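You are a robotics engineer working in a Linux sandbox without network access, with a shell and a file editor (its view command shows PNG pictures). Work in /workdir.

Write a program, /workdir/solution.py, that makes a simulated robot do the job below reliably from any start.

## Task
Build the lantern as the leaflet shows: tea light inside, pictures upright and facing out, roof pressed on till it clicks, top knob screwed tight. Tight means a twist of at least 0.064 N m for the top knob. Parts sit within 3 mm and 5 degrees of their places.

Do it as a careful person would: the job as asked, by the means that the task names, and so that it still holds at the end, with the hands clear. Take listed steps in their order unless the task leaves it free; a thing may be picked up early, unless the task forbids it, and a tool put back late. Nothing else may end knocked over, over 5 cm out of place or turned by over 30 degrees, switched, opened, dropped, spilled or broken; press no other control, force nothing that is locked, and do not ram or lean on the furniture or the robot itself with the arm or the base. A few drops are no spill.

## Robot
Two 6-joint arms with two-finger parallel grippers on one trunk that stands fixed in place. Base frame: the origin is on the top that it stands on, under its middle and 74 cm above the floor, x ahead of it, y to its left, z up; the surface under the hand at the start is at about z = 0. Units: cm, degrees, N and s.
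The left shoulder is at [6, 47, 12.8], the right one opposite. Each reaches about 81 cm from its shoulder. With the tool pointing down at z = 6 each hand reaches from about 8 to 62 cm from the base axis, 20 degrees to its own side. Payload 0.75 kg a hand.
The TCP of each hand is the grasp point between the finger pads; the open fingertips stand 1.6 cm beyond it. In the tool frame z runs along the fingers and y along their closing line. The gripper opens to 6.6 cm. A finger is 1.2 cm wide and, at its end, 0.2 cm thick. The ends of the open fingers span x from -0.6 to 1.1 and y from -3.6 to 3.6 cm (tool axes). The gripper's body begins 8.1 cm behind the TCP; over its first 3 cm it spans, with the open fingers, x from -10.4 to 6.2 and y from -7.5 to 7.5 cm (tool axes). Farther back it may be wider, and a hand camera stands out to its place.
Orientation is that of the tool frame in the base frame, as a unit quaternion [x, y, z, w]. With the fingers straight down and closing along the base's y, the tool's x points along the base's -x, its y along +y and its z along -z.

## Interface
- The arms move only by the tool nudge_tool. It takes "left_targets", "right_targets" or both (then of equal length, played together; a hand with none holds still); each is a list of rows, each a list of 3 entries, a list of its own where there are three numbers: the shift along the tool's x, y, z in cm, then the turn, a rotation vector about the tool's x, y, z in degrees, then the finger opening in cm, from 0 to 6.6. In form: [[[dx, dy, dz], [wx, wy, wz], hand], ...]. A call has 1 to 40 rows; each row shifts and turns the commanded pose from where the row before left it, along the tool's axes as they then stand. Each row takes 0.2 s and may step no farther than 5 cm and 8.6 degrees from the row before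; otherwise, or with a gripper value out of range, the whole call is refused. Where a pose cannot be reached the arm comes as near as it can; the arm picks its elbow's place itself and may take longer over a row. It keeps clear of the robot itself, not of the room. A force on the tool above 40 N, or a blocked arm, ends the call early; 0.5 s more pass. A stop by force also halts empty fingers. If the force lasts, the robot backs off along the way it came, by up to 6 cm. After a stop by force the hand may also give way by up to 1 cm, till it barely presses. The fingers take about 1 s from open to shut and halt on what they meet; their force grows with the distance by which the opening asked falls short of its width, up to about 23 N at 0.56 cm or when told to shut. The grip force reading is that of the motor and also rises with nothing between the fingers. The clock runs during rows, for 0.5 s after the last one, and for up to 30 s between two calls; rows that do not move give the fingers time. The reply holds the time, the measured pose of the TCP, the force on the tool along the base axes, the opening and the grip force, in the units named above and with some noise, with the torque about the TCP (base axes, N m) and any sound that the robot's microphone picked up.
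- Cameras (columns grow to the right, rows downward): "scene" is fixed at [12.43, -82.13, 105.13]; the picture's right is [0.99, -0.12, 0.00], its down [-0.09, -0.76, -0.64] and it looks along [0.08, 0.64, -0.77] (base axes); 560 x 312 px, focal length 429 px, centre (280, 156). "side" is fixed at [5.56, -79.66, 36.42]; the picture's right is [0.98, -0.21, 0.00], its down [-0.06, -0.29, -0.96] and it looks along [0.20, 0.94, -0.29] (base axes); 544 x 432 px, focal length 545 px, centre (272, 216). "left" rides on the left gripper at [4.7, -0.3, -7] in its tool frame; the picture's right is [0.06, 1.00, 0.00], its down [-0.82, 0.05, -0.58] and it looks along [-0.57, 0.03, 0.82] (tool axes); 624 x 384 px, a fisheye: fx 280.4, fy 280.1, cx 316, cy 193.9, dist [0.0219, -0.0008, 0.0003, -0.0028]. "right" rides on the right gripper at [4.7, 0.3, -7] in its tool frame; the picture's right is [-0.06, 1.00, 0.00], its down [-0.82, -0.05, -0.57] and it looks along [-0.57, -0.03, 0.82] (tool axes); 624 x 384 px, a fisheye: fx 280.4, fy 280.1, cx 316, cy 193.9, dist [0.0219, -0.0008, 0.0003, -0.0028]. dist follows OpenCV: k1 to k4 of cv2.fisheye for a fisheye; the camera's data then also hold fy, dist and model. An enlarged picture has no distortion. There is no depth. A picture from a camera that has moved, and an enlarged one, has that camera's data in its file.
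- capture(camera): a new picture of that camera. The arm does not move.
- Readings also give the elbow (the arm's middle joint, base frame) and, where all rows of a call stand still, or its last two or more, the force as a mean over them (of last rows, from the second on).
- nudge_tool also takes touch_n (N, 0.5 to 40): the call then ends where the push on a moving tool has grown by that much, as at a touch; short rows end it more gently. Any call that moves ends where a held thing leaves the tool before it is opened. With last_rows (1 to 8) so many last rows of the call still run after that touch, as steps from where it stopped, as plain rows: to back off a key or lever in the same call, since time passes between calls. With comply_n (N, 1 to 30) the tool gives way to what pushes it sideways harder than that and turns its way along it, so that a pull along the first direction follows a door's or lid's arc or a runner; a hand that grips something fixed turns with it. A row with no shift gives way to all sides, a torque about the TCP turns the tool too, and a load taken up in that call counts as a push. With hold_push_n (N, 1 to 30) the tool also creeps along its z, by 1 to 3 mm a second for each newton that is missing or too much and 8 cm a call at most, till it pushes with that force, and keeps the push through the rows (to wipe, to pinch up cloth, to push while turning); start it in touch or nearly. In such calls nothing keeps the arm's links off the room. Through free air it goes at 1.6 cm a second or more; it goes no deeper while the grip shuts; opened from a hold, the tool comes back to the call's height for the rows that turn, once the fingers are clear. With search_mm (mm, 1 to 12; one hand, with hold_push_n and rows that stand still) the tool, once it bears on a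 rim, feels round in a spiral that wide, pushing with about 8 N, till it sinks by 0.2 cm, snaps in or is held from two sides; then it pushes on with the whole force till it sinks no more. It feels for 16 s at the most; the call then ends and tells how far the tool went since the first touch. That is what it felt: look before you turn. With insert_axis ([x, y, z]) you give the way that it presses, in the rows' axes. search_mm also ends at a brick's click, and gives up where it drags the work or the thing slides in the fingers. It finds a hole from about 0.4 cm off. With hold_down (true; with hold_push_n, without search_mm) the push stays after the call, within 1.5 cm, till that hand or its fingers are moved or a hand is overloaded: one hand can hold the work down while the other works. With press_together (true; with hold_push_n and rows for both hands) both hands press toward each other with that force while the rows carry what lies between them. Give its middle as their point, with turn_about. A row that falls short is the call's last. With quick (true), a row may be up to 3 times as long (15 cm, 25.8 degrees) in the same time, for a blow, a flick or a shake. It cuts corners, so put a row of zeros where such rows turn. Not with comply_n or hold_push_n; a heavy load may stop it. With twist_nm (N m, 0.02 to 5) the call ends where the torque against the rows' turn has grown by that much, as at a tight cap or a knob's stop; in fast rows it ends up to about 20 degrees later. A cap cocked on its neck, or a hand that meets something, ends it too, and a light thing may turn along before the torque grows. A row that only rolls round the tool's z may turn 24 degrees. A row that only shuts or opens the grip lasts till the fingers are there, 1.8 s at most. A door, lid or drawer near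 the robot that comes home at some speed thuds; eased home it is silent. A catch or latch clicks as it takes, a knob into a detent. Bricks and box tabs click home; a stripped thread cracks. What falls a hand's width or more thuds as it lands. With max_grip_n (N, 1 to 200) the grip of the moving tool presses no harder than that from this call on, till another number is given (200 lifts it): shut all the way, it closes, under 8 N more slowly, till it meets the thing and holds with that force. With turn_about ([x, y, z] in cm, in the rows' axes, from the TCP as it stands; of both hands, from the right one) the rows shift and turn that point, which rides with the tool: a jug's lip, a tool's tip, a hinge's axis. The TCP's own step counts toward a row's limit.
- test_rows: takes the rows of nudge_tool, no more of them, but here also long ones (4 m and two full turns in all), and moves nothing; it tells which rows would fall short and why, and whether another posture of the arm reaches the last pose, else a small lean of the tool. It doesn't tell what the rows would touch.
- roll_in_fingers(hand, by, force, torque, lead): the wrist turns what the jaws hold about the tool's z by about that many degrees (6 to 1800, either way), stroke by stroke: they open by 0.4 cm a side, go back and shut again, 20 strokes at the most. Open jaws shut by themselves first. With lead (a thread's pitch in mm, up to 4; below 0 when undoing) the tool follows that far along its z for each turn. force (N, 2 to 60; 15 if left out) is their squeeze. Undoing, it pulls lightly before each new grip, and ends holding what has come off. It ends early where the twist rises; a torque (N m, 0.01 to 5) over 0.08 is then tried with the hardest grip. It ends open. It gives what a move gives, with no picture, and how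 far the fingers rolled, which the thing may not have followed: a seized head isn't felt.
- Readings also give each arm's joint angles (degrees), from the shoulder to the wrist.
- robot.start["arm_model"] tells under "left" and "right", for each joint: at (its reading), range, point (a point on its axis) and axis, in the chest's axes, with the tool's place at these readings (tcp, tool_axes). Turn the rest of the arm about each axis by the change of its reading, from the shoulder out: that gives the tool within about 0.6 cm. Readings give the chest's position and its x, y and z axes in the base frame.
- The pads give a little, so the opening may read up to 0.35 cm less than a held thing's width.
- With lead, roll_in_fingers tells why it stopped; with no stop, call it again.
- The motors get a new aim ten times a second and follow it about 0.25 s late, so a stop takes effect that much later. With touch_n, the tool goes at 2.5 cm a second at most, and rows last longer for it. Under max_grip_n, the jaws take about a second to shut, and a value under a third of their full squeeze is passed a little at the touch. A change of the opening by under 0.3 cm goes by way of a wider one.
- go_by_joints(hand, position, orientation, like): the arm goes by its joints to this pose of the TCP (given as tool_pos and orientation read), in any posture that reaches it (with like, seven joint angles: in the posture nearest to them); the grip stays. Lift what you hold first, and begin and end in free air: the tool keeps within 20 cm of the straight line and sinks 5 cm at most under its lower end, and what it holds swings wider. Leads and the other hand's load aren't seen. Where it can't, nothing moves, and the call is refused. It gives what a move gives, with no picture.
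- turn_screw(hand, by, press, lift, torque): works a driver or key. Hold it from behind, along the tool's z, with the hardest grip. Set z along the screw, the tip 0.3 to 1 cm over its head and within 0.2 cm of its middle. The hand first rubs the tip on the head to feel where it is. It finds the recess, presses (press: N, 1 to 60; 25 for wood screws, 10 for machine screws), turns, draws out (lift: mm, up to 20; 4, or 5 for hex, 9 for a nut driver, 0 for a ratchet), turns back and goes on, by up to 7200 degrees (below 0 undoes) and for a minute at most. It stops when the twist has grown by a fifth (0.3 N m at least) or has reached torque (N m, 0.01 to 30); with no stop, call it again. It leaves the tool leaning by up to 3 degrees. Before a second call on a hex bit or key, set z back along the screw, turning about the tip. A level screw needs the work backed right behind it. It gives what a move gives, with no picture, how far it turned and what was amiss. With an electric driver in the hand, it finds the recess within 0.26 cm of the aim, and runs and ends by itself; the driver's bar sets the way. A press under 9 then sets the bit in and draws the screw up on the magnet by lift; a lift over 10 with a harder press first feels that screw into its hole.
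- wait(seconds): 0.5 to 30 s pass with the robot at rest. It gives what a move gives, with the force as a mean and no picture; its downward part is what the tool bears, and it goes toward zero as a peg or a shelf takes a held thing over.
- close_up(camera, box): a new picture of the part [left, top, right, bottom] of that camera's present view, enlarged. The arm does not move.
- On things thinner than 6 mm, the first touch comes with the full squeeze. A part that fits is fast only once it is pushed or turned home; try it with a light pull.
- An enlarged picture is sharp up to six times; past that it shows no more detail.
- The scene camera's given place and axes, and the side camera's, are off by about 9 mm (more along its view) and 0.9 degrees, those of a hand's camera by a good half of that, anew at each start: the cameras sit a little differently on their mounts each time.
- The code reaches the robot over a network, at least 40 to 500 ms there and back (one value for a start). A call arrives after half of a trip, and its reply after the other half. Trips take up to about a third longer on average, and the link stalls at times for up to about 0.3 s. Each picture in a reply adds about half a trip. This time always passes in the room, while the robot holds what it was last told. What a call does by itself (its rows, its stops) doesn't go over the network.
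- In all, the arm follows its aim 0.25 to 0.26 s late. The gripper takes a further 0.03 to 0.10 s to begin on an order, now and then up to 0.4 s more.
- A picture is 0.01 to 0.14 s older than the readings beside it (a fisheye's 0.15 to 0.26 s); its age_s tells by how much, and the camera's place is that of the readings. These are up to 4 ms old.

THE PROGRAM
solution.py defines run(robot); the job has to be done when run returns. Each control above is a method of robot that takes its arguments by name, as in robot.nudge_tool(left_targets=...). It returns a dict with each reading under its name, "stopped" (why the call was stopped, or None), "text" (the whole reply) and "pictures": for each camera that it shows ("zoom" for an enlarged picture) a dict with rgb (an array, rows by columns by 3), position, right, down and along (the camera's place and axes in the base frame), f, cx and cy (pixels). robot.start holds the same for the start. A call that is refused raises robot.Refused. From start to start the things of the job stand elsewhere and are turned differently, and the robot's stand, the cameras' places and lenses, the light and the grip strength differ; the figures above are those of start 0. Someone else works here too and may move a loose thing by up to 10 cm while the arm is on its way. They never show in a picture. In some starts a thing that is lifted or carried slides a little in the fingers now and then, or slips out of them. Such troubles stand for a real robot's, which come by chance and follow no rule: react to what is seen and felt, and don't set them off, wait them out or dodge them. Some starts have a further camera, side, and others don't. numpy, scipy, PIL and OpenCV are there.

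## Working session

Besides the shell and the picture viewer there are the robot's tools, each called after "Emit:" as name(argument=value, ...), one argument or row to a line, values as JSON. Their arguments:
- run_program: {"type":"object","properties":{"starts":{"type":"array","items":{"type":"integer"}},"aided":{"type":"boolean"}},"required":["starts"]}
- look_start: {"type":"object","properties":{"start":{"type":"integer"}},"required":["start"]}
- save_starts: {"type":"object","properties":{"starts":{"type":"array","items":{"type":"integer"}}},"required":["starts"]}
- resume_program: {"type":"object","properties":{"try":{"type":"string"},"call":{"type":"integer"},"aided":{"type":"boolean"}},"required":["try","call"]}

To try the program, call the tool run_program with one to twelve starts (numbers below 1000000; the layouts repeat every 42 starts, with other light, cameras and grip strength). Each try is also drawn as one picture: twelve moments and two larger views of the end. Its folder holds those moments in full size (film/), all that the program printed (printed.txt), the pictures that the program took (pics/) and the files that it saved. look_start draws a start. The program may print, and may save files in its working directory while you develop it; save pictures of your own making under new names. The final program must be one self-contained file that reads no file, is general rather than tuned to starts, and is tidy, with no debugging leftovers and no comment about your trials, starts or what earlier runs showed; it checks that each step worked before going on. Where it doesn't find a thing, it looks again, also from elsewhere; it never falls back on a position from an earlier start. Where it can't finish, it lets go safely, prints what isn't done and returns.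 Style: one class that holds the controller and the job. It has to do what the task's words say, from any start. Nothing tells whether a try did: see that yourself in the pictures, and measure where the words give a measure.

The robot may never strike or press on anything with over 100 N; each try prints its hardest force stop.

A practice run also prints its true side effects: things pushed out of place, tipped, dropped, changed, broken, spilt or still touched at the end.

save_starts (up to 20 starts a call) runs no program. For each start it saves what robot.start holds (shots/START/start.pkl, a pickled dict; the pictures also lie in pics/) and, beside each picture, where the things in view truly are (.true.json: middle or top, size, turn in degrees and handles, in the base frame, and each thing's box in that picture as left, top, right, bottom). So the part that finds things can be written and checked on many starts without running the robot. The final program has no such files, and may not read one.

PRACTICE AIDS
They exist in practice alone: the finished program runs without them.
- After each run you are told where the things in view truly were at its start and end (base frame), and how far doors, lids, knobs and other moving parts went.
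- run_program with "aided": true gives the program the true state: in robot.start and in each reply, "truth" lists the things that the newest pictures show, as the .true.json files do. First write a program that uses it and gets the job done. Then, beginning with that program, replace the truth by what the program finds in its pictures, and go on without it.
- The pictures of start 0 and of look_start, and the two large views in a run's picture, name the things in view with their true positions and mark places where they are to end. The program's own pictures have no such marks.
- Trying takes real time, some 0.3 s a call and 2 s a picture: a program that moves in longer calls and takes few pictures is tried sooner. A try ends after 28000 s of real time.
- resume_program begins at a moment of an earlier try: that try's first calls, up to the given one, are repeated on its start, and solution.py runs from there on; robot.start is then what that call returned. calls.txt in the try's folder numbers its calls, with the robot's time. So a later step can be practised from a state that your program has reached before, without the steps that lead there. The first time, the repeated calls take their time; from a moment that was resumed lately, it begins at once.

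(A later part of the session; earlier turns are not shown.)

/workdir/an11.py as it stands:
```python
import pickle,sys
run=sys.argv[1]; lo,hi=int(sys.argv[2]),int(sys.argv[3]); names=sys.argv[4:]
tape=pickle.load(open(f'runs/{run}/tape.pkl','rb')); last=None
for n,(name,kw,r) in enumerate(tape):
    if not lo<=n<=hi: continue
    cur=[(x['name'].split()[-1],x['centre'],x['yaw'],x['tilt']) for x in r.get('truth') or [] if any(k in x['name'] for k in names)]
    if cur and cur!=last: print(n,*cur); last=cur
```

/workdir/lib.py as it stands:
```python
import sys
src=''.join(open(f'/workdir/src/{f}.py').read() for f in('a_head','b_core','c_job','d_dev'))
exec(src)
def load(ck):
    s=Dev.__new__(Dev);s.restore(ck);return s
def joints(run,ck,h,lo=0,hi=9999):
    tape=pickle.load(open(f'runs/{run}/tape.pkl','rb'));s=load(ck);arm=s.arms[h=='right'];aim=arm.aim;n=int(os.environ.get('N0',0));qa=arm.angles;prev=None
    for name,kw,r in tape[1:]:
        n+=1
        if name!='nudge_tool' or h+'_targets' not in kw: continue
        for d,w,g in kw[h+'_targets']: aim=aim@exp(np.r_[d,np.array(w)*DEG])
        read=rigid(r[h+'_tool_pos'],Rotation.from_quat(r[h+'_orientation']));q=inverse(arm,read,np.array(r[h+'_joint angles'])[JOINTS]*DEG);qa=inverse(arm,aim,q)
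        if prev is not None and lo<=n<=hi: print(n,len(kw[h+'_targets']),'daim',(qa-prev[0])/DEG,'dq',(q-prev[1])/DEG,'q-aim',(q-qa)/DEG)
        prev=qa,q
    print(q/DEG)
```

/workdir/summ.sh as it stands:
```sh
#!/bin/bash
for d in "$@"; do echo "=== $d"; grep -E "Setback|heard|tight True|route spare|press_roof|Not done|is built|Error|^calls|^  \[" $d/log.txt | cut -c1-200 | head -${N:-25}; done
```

Emit:
run_program(
  starts=[31,19,42,43,44,45,46,47,48,49,50,51],
  aided=true,
)

```text
start 31: the program ran to its end; ended at 1195 s after 732 calls; force stops 0; side effects: none; picture: runs/034_start31/film.png
truly, at the start (base frame, cm): electric tea light middle [13.0, 18.0, 2.0], turned 82.0 degrees; picture panel middle [29.5, 20.0, 4.4], turned -90.0 degrees; picture panel middle [29.5, 10.0, 4.4], turned -90.0 degrees; picture panel middle [29.5, -20.0, 4.4], turned -90.0 degrees; picture panel middle [29.5, -30.0, 4.4], turned -90.0 degrees; lantern roof middle [12.3, 33.9, 2.8], turned -83.0 degrees; top knob middle [40.2, 12.5, 1.7], turned 17.0 degrees; leaflet middle [50.1, -16.8, 13.3], turned -84.0 degrees; lantern frame middle [24.5, -5.0, 5.1], turned -90.0 degrees
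truly, at the end (base frame, cm): electric tea light middle [24.5, -4.9, 3.8], turned -8.0 degrees; picture panel middle [20.7, -4.9, 5.8], turned -90.0 degrees; picture panel middle [24.5, -1.2, 5.8], turned 180.0 degrees; picture panel middle [24.5, -8.7, 5.8], turned 0.0 degrees; picture panel middle [28.3, -4.9, 5.8], turned 90.0 degrees; lantern roof middle [24.5, -4.9, 11.9], turned 90.0 degrees; top knob middle [24.5, -4.9, 15.4], turned -150.0 degrees; leaflet middle [50.1, -16.8, 13.3], turned -84.0 degrees; lantern frame middle [24.5, -4.9, 5.1], turned -90.0 degrees
Setback: the left hand does not see the frame where it should be
The lantern is built.
calls 732 pictures 154 cpu 84 clock 1194.4

start 19: the program ran to its end; ended at 1210 s after 664 calls; force stops 0; side effects: none; picture: runs/034_start19/film.png
truly, at the start (base frame, cm): electric tea light middle [8.0, 18.5, 2.0], turned -149.0 degrees; picture panel middle [24.5, 35.0, 4.4], turned -90.0 degrees; picture panel middle [24.5, 25.0, 4.4], turned -90.0 degrees; picture panel middle [24.5, -5.0, 4.4], turned -90.0 degrees; picture panel middle [24.5, -15.0, 4.4], turned -90.0 degrees; lantern roof middle [27.3, 47.8, 2.8], turned 150.0 degrees; top knob middle [31.3, 15.1, 1.7], turned 178.0 degrees; stock carton middle [56.5, -44.0, 5.5], turned -85.0 degrees; filament spool middle [56.5, 64.0, 3.3], turned 36.0 degrees; lantern frame middle [19.5, 10.0, 5.1], turned -90.0 degrees
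truly, at the end (base frame, cm): electric tea light middle [19.6, 10.1, 3.8], turned -148.0 degrees; picture panel middle [19.6, 13.8, 5.8], turned 179.0 degrees; picture panel middle [23.3, 10.0, 5.8], turned 89.0 degrees; picture panel middle [19.5, 6.2, 5.8], turned -1.0 degrees; picture panel middle [15.7, 10.1, 5.8], turned -91.0 degrees; lantern roof middle [19.5, 10.0, 11.9], turned 179.0 degrees; top knob middle [19.5, 10.0, 15.4], turned 93.0 degrees; lantern frame middle [19.5, 10.0, 5.1], turned -91.0 degrees; stock carton middle [56.5, -44.0, 5.5], turned -85.0 degrees
Setback: the tea light is not where it was
The lantern is built.
calls 664 pictures 130 cpu 73 clock 1209.8

start 42: the program ran to its end; ended at 903 s after 651 calls; force stops 0; side effects: none; picture: runs/034_start42/film.png
truly, at the start (base frame, cm): electric tea light middle [20.2, 13.3, 2.0], turned -21.0 degrees; picture panel middle [29.5, 25.0, 4.4], turned -90.0 degrees; picture panel middle [29.5, 15.0, 4.4], turned -90.0 degrees; picture panel middle [29.5, -15.0, 4.4], turned -90.0 degrees; picture panel middle [29.5, -25.0, 4.4], turned -90.0 degrees; lantern roof middle [19.6, 35.7, 2.8], turned -87.0 degrees; top knob middle [21.4, -32.0, 1.7], turned -175.0 degrees; lantern frame middle [24.5, 0.0, 5.1], turned -90.0 degrees; leaflet middle [56.3, -7.0, 13.3], turned -93.0 degrees
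truly, at the end (base frame, cm): electric tea light middle [24.5, 0.0, 3.8], turned -21.0 degrees; picture panel middle [24.5, 3.9, 5.8], turned 179.0 degrees; picture panel middle [28.3, 0.0, 5.8], turned 89.0 degrees; picture panel middle [24.5, -3.8, 5.8], turned -1.0 degrees; picture panel middle [20.7, 0.1, 5.8], turned -91.0 degrees; lantern roof middle [24.5, 0.0, 11.9], turned -1.0 degrees; top knob middle [24.5, 0.0, 15.4], turned 25.0 degrees
The lantern is built.
calls 651 pictures 130 cpu 69 clock 903.3

start 43: the program ran to its end; ended at 1224 s after 662 calls; force stops 0; side effects: none; picture: runs/034_start43/film.png
truly, at the start (base frame, cm): electric tea light middle [34.5, -7.5, 2.0], turned 9.0 degrees; picture panel middle [24.5, 20.0, 4.4], turned -90.0 degrees; picture panel middle [24.5, 10.0, 4.4], turned -90.0 degrees; picture panel middle [24.5, -20.0, 4.4], turned -90.0 degrees; picture panel middle [24.5, -30.0, 4.4], turned -90.0 degrees; lantern roof middle [6.4, 19.8, 2.8], turned 121.0 degrees; top knob middle [33.5, -29.6, 1.7], turned 24.0 degrees; filament spool middle [56.5, 49.0, 3.3], turned 36.0 degrees; lantern frame middle [19.5, -5.0, 5.1], turned -90.0 degrees; leaflet middle [52.2, -4.3, 13.3], turned -102.0 degrees; stock carton middle [56.5, -59.0, 5.5], turned -85.0 degrees
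truly, at the end (base frame, cm): electric tea light middle [19.4, -5.0, 3.8], turned 7.0 degrees; picture panel middle [15.7, -5.0, 5.8], turned -91.0 degrees; picture panel middle [19.5, -1.2, 5.8], turned 179.0 degrees; picture panel middle [19.4, -8.8, 5.8], turned -1.0 degrees; picture panel middle [23.3, -5.1, 5.8], turned 89.0 degrees; lantern roof middle [19.5, -5.0, 11.9], turned -1.0 degrees; top knob middle [19.5, -5.0, 15.4], turned -132.0 degrees; lantern frame middle [19.5, -5.0, 5.1], turned -91.0 degrees; filament spool middle [56.5, 49.0, 3.3], turned 36.0 degrees; stock carton middle [56.5, -59.0, 5.5], turned -85.0 degrees
The lantern is built.
calls 662 pictures 127 cpu 70 clock 1224.3

start 44: the program ran to its end; ended at 1029 s after 653 calls; force stops 0; side effects: none; picture: runs/034_start44/film.png
truly, at the start (base frame, cm): electric tea light middle [37.2, 17.8, 2.0], turned -179.0 degrees; picture panel middle [29.5, 30.0, 4.4], turned -90.0 degrees; picture panel middle [29.5, 20.0, 4.4], turned -90.0 degrees; picture panel middle [29.5, -10.0, 4.4], turned -90.0 degrees; picture panel middle [29.5, -20.0, 4.4], turned -90.0 degrees; lantern roof middle [20.5, 36.9, 2.8], turned -34.0 degrees; top knob middle [8.3, 10.6, 1.7], turned 176.0 degrees; lantern frame middle [24.5, 5.0, 5.1], turned -90.0 degrees; leaflet middle [54.9, 13.4, 13.3], turned -90.0 degrees
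truly, at the end (base frame, cm): electric tea light middle [24.5, 5.1, 3.8], turned 164.0 degrees; picture panel middle [24.6, 8.8, 5.8], turned 179.0 degrees; picture panel middle [28.3, 5.0, 5.8], turned 89.0 degrees; picture panel middle [24.5, 1.2, 5.8], turned -1.0 degrees; picture panel middle [20.7, 5.1, 5.8], turned -91.0 degrees; lantern roof middle [24.5, 5.0, 11.9], turned -1.0 degrees; top knob middle [24.5, 5.0, 15.4], turned -145.0 degrees; lantern frame middle [24.5, 5.0, 5.1], turned -91.0 degrees; leaflet middle [54.9, 13.4, 13.3], turned -90.0 degrees; stock carton middle [61.5, -49.0, 5.5], turned -85.0 degrees
The lantern is built.
calls 653 pictures 126 cpu 66 clock 1028.9

start 45: the program ran to its end; ended at 891 s after 640 calls; force stops 0; side effects: none; picture: runs/034_start45/film.png
truly, at the start (base frame, cm): electric tea light middle [35.3, -6.7, 2.0], turned -45.0 degrees; picture panel middle [29.5, 30.0, 4.4], turned -90.0 degrees; picture panel middle [29.5, 20.0, 4.4], turned -90.0 degrees; picture panel middle [29.5, -10.0, 4.4], turned -90.0 degrees; picture panel middle [29.5, -20.0, 4.4], turned -90.0 degrees; lantern roof middle [17.4, 29.3, 2.8], turned -148.0 degrees; top knob middle [11.8, 8.8, 1.7], turned 28.0 degrees; lantern frame middle [24.5, 5.0, 5.1], turned -90.0 degrees; leaflet middle [54.2, -1.8, 13.3], turned -87.0 degrees
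truly, at the end (base frame, cm): electric tea light middle [24.4, 5.0, 3.8], turned -105.0 degrees; picture panel middle [24.6, 8.8, 5.8], turned 179.0 degrees; picture panel middle [28.3, 4.9, 5.8], turned 89.0 degrees; picture panel middle [24.5, 1.2, 5.8], turned -1.0 degrees; picture panel middle [20.7, 5.0, 5.8], turned -91.0 degrees; lantern roof middle [24.5, 5.0, 11.9], turned 179.0 degrees; top knob middle [24.5, 5.0, 15.4], turned 51.0 degrees; lantern frame middle [24.5, 5.0, 5.1], turned -91.0 degrees
The lantern is built.
calls 640 pictures 126 cpu 66 clock 891.3

start 46: the program ran to its end; ended at 888 s after 639 calls; force stops 0; side effects: none; picture: runs/034_start46/film.png
truly, at the start (base frame, cm): electric tea light middle [17.5, -18.7, 2.0], turned -150.0 degrees; picture panel middle [29.5, 25.0, 4.4], turned -90.0 degrees; picture panel middle [29.5, 15.0, 4.4], turned -90.0 degrees; picture panel middle [29.5, -15.0, 4.4], turned -90.0 degrees; picture panel middle [29.5, -25.0, 4.4], turned -90.0 degrees; lantern roof middle [24.7, 36.8, 2.8], turned -159.0 degrees; top knob middle [11.4, 0.8, 1.7], turned 112.0 degrees; leaflet middle [42.9, -2.6, 13.3], turned -90.0 degrees; lantern frame middle [24.5, 0.0, 5.1], turned -90.0 degrees
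truly, at the end (base frame, cm): electric tea light middle [24.5, 0.0, 3.8], turned -152.0 degrees; picture panel middle [24.5, 3.9, 5.8], turned 179.0 degrees; picture panel middle [28.3, 0.0, 5.8], turned 89.0 degrees; picture panel middle [24.4, -3.8, 5.8], turned -1.0 degrees; picture panel middle [20.7, 0.1, 5.8], turned -91.0 degrees; lantern roof middle [24.5, 0.0, 11.9], turned 179.0 degrees; top knob middle [24.5, 0.0, 15.4], turned -103.0 degrees; leaflet middle [42.9, -2.6, 13.3], turned -90.0 degrees
The lantern is built.
calls 639 pictures 126 cpu 71 clock 887.9

start 47: the program ran to its end; ended at 1188 s after 702 calls; force stops 0; side effects: none; picture: runs/034_start47/film.png
truly, at the start (base frame, cm): electric tea light middle [31.7, -11.1, 2.0], turned 72.0 degrees; picture panel middle [24.5, 25.0, 4.4], turned -90.0 degrees; picture panel middle [24.5, 15.0, 4.4], turned -90.0 degrees; picture panel middle [24.5, -15.0, 4.4], turned -90.0 degrees; picture panel middle [24.5, -25.0, 4.4], turned -90.0 degrees; lantern roof middle [10.2, 30.4, 2.8], turned 113.0 degrees; top knob middle [29.6, 5.8, 1.7], turned 61.0 degrees; leaflet middle [46.6, -0.3, 13.3], turned -92.0 degrees; lantern frame middle [19.5, 0.0, 5.1], turned -90.0 degrees
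truly, at the end (base frame, cm): electric tea light middle [19.5, 0.0, 3.8], turned -83.0 degrees; picture panel middle [19.6, 3.8, 5.8], turned 179.0 degrees; picture panel middle [23.3, 0.0, 5.8], turned 89.0 degrees; picture panel middle [19.5, -3.8, 5.8], turned -1.0 degrees; picture panel middle [15.7, 0.1, 5.8], turned -91.0 degrees; lantern roof middle [19.5, 0.0, 11.9], turned 179.0 degrees; top knob middle [19.5, 0.0, 15.4], turned -18.0 degrees; stock carton middle [56.5, -54.0, 5.5], turned -85.0 degrees; filament spool middle [56.5, 54.0, 3.3], turned 36.0 degrees
Setback: the tea light is not where it was
The lantern is built.
calls 702 pictures 137 cpu 76 clock 1188.3

start 48: the program ran to its end; ended at 1226 s after 698 calls; force stops 0; side effects: none; picture: runs/034_start48/film.png
truly, at the start (base frame, cm): electric tea light middle [4.9, 11.1, 2.0], turned 128.0 degrees; picture panel middle [19.5, 25.0, 4.4], turned -90.0 degrees; picture panel middle [19.5, 15.0, 4.4], turned -90.0 degrees; picture panel middle [19.5, -15.0, 4.4], turned -90.0 degrees; picture panel middle [19.5, -25.0, 4.4], turned -90.0 degrees; lantern roof middle [27.9, 38.3, 2.8], turned -18.0 degrees; top knob middle [26.0, 1.6, 1.7], turned -104.0 degrees; leaflet middle [43.7, -7.5, 13.3], turned -80.0 degrees; lantern frame middle [14.5, 0.0, 5.1], turned -90.0 degrees
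truly, at the end (base frame, cm): electric tea light middle [14.4, 0.0, 3.8], turned 127.0 degrees; picture panel middle [14.5, 3.8, 5.8], turned 179.0 degrees; picture panel middle [18.3, 0.0, 5.8], turned 89.0 degrees; picture panel middle [14.4, -3.8, 5.8], turned -1.0 degrees; picture panel middle [10.7, 0.0, 5.8], turned -91.0 degrees; lantern roof middle [14.5, 0.0, 11.9], turned -1.0 degrees; top knob middle [14.5, 0.0, 15.4], turned 117.0 degrees; stock carton middle [51.5, -54.0, 5.5], turned -85.0 degrees; filament spool middle [51.5, 54.0, 3.3], turned 36.0 degrees; leaflet middle [43.7, -7.5, 13.3], turned -80.0 degrees
The lantern is built.
calls 698 pictures 131 cpu 71 clock 1226.2

start 49: the program ran to its end; ended at 993 s after 690 calls; force stops 0; side effects: none; picture: runs/034_start49/film.png
truly, at the start (base frame, cm): electric tea light middle [12.1, -6.1, 2.0], turned -149.0 degrees; picture panel middle [29.5, 30.0, 4.4], turned -90.0 degrees; picture panel middle [29.5, 20.0, 4.4], turned -90.0 degrees; picture panel middle [29.5, -10.0, 4.4], turned -90.0 degrees; picture panel middle [29.5, -20.0, 4.4], turned -90.0 degrees; lantern roof middle [27.7, 45.8, 2.8], turned 125.0 degrees; top knob middle [15.9, 13.3, 1.7], turned -173.0 degrees; lantern frame middle [24.5, 5.0, 5.1], turned -90.0 degrees; leaflet middle [55.2, 1.1, 13.3], turned -77.0 degrees
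truly, at the end (base frame, cm): electric tea light middle [24.5, 4.9, 3.8], turned -150.0 degrees; picture panel middle [24.6, 8.8, 5.8], turned 179.0 degrees; picture panel middle [28.3, 5.0, 5.8], turned 89.0 degrees; picture panel middle [24.4, 1.2, 5.8], turned -1.0 degrees; picture panel middle [20.7, 5.1, 5.8], turned -91.0 degrees; lantern roof middle [24.5, 5.0, 11.9], turned 180.0 degrees; top knob middle [24.5, 5.0, 15.4], turned -161.0 degrees; lantern frame middle [24.5, 5.0, 5.1], turned -91.0 degrees
The lantern is built.
calls 690 pictures 129 cpu 72 clock 992.5

start 50: the program ran to its end; ended at 898 s after 643 calls; force stops 0; side effects: none; picture: runs/034_start50/film.png
truly, at the start (base frame, cm): electric tea light middle [13.6, -12.3, 2.0], turned 10.0 degrees; picture panel middle [29.5, 30.0, 4.4], turned -90.0 degrees; picture panel middle [29.5, 20.0, 4.4], turned -90.0 degrees; picture panel middle [29.5, -10.0, 4.4], turned -90.0 degrees; picture panel middle [29.5, -20.0, 4.4], turned -90.0 degrees; lantern roof middle [14.1, 25.0, 2.8], turned -55.0 degrees; top knob middle [15.1, -4.3, 1.7], turned 164.0 degrees; lantern frame middle [24.5, 5.0, 5.1], turned -90.0 degrees; leaflet middle [55.5, 11.6, 13.3], turned -100.0 degrees; stock carton middle [61.5, -49.0, 5.5], turned -85.0 degrees
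truly, at the end (base frame, cm): electric tea light middle [24.5, 5.1, 3.8], turned 98.0 degrees; picture panel middle [24.6, 8.8, 5.8], turned 179.0 degrees; picture panel middle [28.3, 5.0, 5.8], turned 89.0 degrees; picture panel middle [24.4, 1.2, 5.8], turned -1.0 degrees; picture panel middle [20.7, 5.1, 5.8], turned -91.0 degrees; lantern roof middle [24.5, 5.0, 11.9], turned -91.0 degrees; top knob middle [24.5, 5.0, 15.4], turned -127.0 degrees; lantern frame middle [24.5, 5.0, 5.1], turned -91.0 degrees; leaflet middle [55.5, 11.6, 13.3], turned -100.0 degrees
The lantern is built.
calls 643 pictures 125 cpu 67 clock 897.8

start 51: the program ran to its end; ended at 1085 s after 688 calls; force stops 0; side effects: none; picture: runs/034_start51/film.png
truly, at the start (base frame, cm): electric tea light middle [16.2, -14.9, 2.0], turned 89.0 degrees; picture panel middle [24.5, 30.0, 4.4], turned -90.0 degrees; picture panel middle [24.5, 20.0, 4.4], turned -90.0 degrees; picture panel middle [24.5, -10.0, 4.4], turned -90.0 degrees; picture panel middle [24.5, -20.0, 4.4], turned -90.0 degrees; lantern roof middle [5.4, 20.4, 2.8], turned -169.0 degrees; top knob middle [35.4, 19.1, 1.7], turned 42.0 degrees; leaflet middle [44.6, -7.1, 13.3], turned -74.0 degrees; lantern frame middle [19.5, 5.0, 5.1], turned -90.0 degrees
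truly, at the end (base frame, cm): electric tea light middle [19.5, 5.0, 3.8], turned 178.0 degrees; picture panel middle [19.5, 8.8, 5.8], turned 179.0 degrees; picture panel middle [23.3, 4.9, 5.8], turned 89.0 degrees; picture panel middle [19.4, 1.2, 5.8], turned -1.0 degrees; picture panel middle [15.7, 5.0, 5.8], turned -91.0 degrees; lantern roof middle [19.5, 5.0, 11.9], turned 179.0 degrees; top knob middle [19.5, 5.0, 15.4], turned 45.0 degrees; stock carton middle [56.5, -49.0, 5.5], turned -85.0 degrees; lantern frame middle [19.5, 5.0, 5.1], turned -91.0 degrees; leaflet middle [44.6, -7.1, 13.3], turned -74.0 degrees
The lantern is built.
calls 688 pictures 137 cpu 73 clock 1085.0
```

```bash
cd /workdir; grep -l "left the fingers" runs/*/log.txt; N=12 ./summ.sh runs/034_* | cut -c1-150; grep -h "thread left" runs/034_*/log.txt | awk '{print $3}' | sort -n | head -16 | tr '\n' ' '; for s in 19 47; do python3 an11.py 034_start$s 0 45 light | head -4; done; cat an19.py | head -30
```

```text
=== runs/034_start19
  route spare right -0.6
       raise RuntimeError(f"the {thing.name} is not where it was")
   RuntimeError: the tea light is not where it was
Setback: the tea light is not where it was
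  [333] nudge_tool: None heard: snap
     twists 11 15 14 17 35 tips [ 0.02 -0.03  5.05] tight True
The lantern is built.
calls 664 pictures 130 cpu 73 clock 1209.8
=== runs/034_start31
       raise RuntimeError(f"the {arm.name} hand does not see the frame where it should be")
   RuntimeError: the left hand does not see the frame where it should be
Setback: the left hand does not see the frame where it should be
  route spare right -0.6
  [373] nudge_tool: None heard: snap
     twists 12 tips [-0.01 -0.03  5.2 ] tight True
The lantern is built.
calls 732 pictures 154 cpu 84 clock 1194.4
=== runs/034_start42
  route spare right -0.4
  [331] nudge_tool: None heard: snap
     twists 7 13 18 11 15 16 26 tips [-0.2  -0.06  4.99] tight True
The lantern is built.
calls 651 pictures 130 cpu 69 clock 903.3
=== runs/034_start43
  route spare right -0.5
  route spare right -0.5
  [320] nudge_tool: None heard: snap
     twists 10 17 12 15 16 tips [0.03 0.06 5.13] tight True
The lantern is built.
calls 662 pictures 127 cpu 70 clock 1224.3
=== runs/034_start44
  route spare right -0.5
  [322] nudge_tool: None heard: snap
     twists 13 12 11 13 12 16 15 29 tips [0.03 0.03 4.88] tight True
The lantern is built.
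calls 653 pictures 126 cpu 66 clock 1028.9
=== runs/034_start45
  route spare right -0.4
  route spare left -0.5
  [325] nudge_tool: None heard: snap
     twists 15 10 15 18 14 24 tips [-0.02  0.    5.11] tight True
The lantern is built.
calls 640 pictures 126 cpu 66 clock 891.3
=== runs/034_start46
  [319] nudge_tool: None heard: snap
     twists 13 13 16 14 tips [-0.01  0.01  4.91] tight True
The lantern is built.
calls 639 pictures 126 cpu 71 clock 887.9
=== runs/034_start47
       raise RuntimeError(f"the {thing.name} is not where it was")
   RuntimeError: the tea light is not where it was
Setback: the tea light is not where it was
  [339] nudge_tool: None heard: snap
     twists 17 13 14 26 tips [-0.03 -0.06  5.13] tight True
The lantern is built.
calls 702 pictures 137 cpu 76 clock 1188.3
=== runs/034_start48
  route spare right -0.5
  [327] nudge_tool: None heard: snap
     twists 11 14 12 11 14 11 15 22 tips [-0.   -0.02  5.18] tight True
The lantern is built.
calls 698 pictures 131 cpu 71 clock 1226.2
=== runs/034_start49
  route spare right -0.5
  [327] nudge_tool: None heard: snap
     twists 12 12 16 16 16 17 tips [-0.1  -0.09  5.07] tight True
The lantern is built.
calls 690 pictures 129 cpu 72 clock 992.5
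=== runs/034_start50
  route spare left -0.6
  [321] nudge_tool: None heard: snap
     twists 14 14 18 14 14 tips [-0.02  0.02  4.82] tight True
The lantern is built.
calls 643 pictures 125 cpu 67 clock 897.8
=== runs/034_start51
  route spare right -0.5
  route spare left -1.4
  [369] nudge_tool: None heard: snap
     twists 11 15 10 15 30 tips [-0.01  0.06  4.94] tight True
The lantern is built.
calls 688 pictures 137 cpu 73 clock 1085.0
0.15 0.16 0.17 0.17 0.17 0.17 0.18 0.18 0.18 0.18 0.18 0.18 0.18 0.18 0.18 0.18 0 ('light', [8.0, 18.5, 2.0], -149.0, 0)
29 ('light', [4.5, 14.4, 2.0], -148.0, 0)
0 ('light', [31.7, -11.1, 2.0], 72.0, 0)
30 ('light', [30.6, -17.2, 2.0], 68.0, 0)
31 ('light', [30.2, -19.7, 2.0], 67.0, 0)
exec(open('lib.py').read())
import glob
for d in sorted(sum((glob.glob('runs/'+a) for a in sys.argv[1:]),[])):
    tape=pickle.load(open(d+'/tape.pkl','rb')); prev={}; out=[]; grip={'left':6.6,'right':6.6}
    for n,(name,kw,r) in enumerate(tape):
        if name!='nudge_tool': continue
        h='left' if 'left_targets' in kw else 'right'; g=kw[h+'_targets'][-1][2]
        if g>0 or not r.get('truth'): prev.pop(h,None); continue
        T=rigid(r[h+'_tool_pos'],Rotation.from_quat(r[h+'_orientation']))
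        c=[t for t in r['truth'] if 'frame' not in t['name'] and 'leaflet' not in t['name'] and 'centre' in t]
        if not c: continue
        t=min(c,key=lambda t:norm(apply(T,np.array([0,0,3.]))-t['centre'])); p=apply(inv(T),np.array(t['centre']))
        if norm(p)>7: continue
        if h in prev and prev[h][1]==t['name']:
            dp=p-prev[h][0]; mv=norm((T-prev[h][3])[:3,3]); dt=t['tilt']-prev[h][2]
            if norm(dp)>0.3+0.035*mv or abs(dt)>=4 and mv<12: out.append(f"{n} {t['name'].split()[-1]} d{dp.round(1)} tilt {prev[h][2]}>{t['tilt']} mv{mv:.0f}")
        prev[h]=p,t['name'],t['tilt'],T
    print(d[5:],'; '.join(out[:8]))
```

```bash
cd /workdir && sed -n '1,/checkpoint s1/p' runs/034_start31/log.txt | grep -E "^##|frame|rack|Setback" | cut -c1-140 | head -70
```

```text
## [0] look_out left [14. 14. 25.]
   m[2] l f280 rack      ok sup 0.71 n 167 chi 21 [ 3.09  1.24 -4.39  6.38 -1.46  2.74]
## [2] look_out left [26. 16. 22.]
   m[4] l f280 frame     NO sup 0.46 n 660 chi 1 [-0.66 -0.04  0.73 -0.83 -0.99 -3.01]
   m[4] l f280 rack      ok sup 0.55 n 165 chi 9 [-0.85 -0.51  0.92 -1.34  1.13 -2.28]
## [6] look_out left [28. 26. 23.]
   m[8] l f280 rack      ok sup 0.58 n 91 chi 4 [ 0.8   0.47  0.3   0.3  -1.33 -0.62]
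## [8] look_out left [16. 28. 26.]
   m[10] l f280 rack      ok sup 0.84 n 95 chi 4 [ 1.06  1.18 -0.05  0.7  -0.9   0.97]
## [10] look_out right [ 14. -14.  25.]
   m[12] r f280 frame     ok sup 0.93 n 605 chi 0 [-0.31  0.3  -0.27 -0.5   0.44  0.58]
## [12] look_out right [ 26. -16.  22.]
   m[14] r f280 frame     ok sup 0.91 n 664 chi 0 [-0.13  0.16 -0.01 -0.08 -0.02 -0.23]
   m[14] r f280 rack      ok sup 0.57 n 105 chi 8 [-0.67  0.37  0.04  0.14 -0.15 -3.41]
## [14] look_out right [ 28. -26.  23.]
   m[16] r f280 frame     ok sup 0.95 n 172 chi 1 [-0.79 -0.19 -0.17 -0.25  0.74  0.21]
   m[16] r f280 rack      NO sup 0.57 n 65 chi 8 [-0.81 -2.47  0.24  0.04 -0.12 -9.05]
## [16] look_out right [ 16. -28.  26.]
   m[18] r f280 rack      ok sup 0.68 n 183 chi 0 [ 0.69 -0.06  0.17  0.44 -0.41  1.23]
## [20] look_out left [24.67  5.43 21.99]
   m[22] l f280 frame     NO sup 0.85 n 660 chi 26 [-1.58 -1.53  2.97 -3.6  -0.54 -0.86]
   m[22] l f280 rack      ok sup 0.65 n 80 chi 3 [-1.16 -0.24 -0.01 -0.29  1.2  -0.38]
   m[22] l f280 rack      NO sup 0.41 n 108 chi 0 [ 0.26  0.08  0.15 -0.06  0.14 -0.1 ]
## [22] look_out left [16.92  2.11 22.  ]
   m[24] l f280 frame     NO sup 0.92 n 700 chi 26 [-1.35 -1.09  2.65 -3.41 -0.09 -0.92]
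   m[24] l f280 rack      ok sup 0.68 n 161 chi 14 [-0.78  0.8   1.18 -0.08  0.17  1.02]
   m[24] l f280 rack      NO sup 0.38 n 169 chi 2 [-0.13  0.46 -0.18  0.23  0.06  0.42]
       raise RuntimeError(f"the {arm.name} hand does not see the frame where it should be")
   RuntimeError: the left hand does not see the frame where it should be
Setback: the left hand does not see the frame where it should be
   TRUE lantern frame [24.5, -5.0, 5.1] yaw -90.0 tilt 0
   m[26] l f280 frame     NO sup 0.39 n 695 chi 23 [-0.57 -0.61  0.34 -0.43 -0.03 -1.17]
   m[26] l f280 rack      ok sup 0.88 n 130 chi 6 [-0.13  0.    0.13 -0.17 -0.    0.1 ]
   m[26] l f280 rack      NO sup 0.40 n 169 chi 2 [-0.36  0.28 -0.04 -0.01  0.02  0.37]
   m[28] r f280 rack      ok sup 0.90 n 129 chi 1 [-0.03 -0.03  0.07  0.12 -0.05  0.03]
## [30] look_out left [26. 16. 22.]
   m[32] l f280 frame     ok sup 0.88 n 666 chi 1 [-0.07 -0.33 -0.53  1.33 -0.17 -0.23]
   m[32] l f280 rack      ok sup 0.70 n 140 chi 2 [ 0.45  1.73  0.15  0.33 -0.18  0.13]
## [33] look_out left [28. 26. 23.]
   m[35] l f280 rack      ok sup 0.75 n 64 chi 1 [ 0.15  0.21  0.3   0.1  -0.3   0.15]
## [35] look_out left [16. 28. 26.]
   m[37] l f280 rack      ok sup 0.84 n 117 chi 0 [-0.06  0.35 -0.15  0.42  0.16 -0.1 ]
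## [38] look_out right [ 14. -14.  25.]
   m[40] r f280 frame     ok sup 0.94 n 591 chi 0 [ 0.02 -0.2  -0.3  -0.66  0.51  0.6 ]
   m[40] r f280 rack      ok sup 0.94 n 10 chi 0 [-0.   -0.03 -0.05 -0.01  0.04 -0.01]
## [40] look_out right [ 26. -16.  22.]
   m[42] r f280 frame     ok sup 0.94 n 663 chi 1 [-0.06  0.24  0.03  0.23 -0.17 -0.3 ]
   m[42] r f280 rack      ok sup 0.77 n 120 chi 1 [0.   0.01 0.14 0.21 0.03 0.01]
## [42] look_out right [ 28. -26.  23.]
   m[44] r f280 frame     ok sup 0.95 n 158 chi 0 [-0.12  0.2   0.02  0.04  0.39 -0.16]
   m[44] r f280 rack      NO sup 0.55 n 66 chi 3 [-1.8  -0.02  0.19  0.1  -0.14  0.21]
## [44] look_out right [ 16. -28.  26.]
   m[46] r f280 rack      ok sup 0.66 n 186 chi 0 [ 0.31 -0.14  0.18  0.41 -0.36  0.54]
## [48] look_out left [14. 14. 25.]
   m[50] l f280 frame     ok sup 0.90 n 210 chi 1 [ 0.14 -0.05 -0.35  0.21 -0.09  0.01]
   m[50] l f280 rack      ok sup 0.87 n 108 chi 1 [-0.12  0.01  0.07 -0.1   0.03  0.18]
## [51] look_out left [24.58  5.87 21.99]
   m[53] l f280 frame     ok sup 0.89 n 660 chi 0 [ 0.01 -0.03 -0.13  0.01  0.14 -0.05]
   m[53] l f280 rack      ok sup 0.89 n 36 chi 0 [ 0.04 -0.04  0.02  0.08 -0.02 -0.06]
   m[53] l f280 rack      ok sup 0.73 n 118 chi 1 [ 0.06 -0.12  0.1  -0.27  0.05 -0.11]
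## [55] look_out right [ 24.64 -16.05  21.99]
   m[58] r f280 frame     ok sup 0.92 n 668 chi 0 [-0.    0.13 -0.05 -0.08 -0.01  0.07]
   m[58] r f280 rack      ok sup 0.80 n 118 chi 1 [ 0.06 -0.    0.11  0.2   0.01 -0.14]
   m[58] r f280 rack      ok sup 0.89 n 40 chi 2 [-0.    0.17  0.01  0.   -0.02 -0.01]
```

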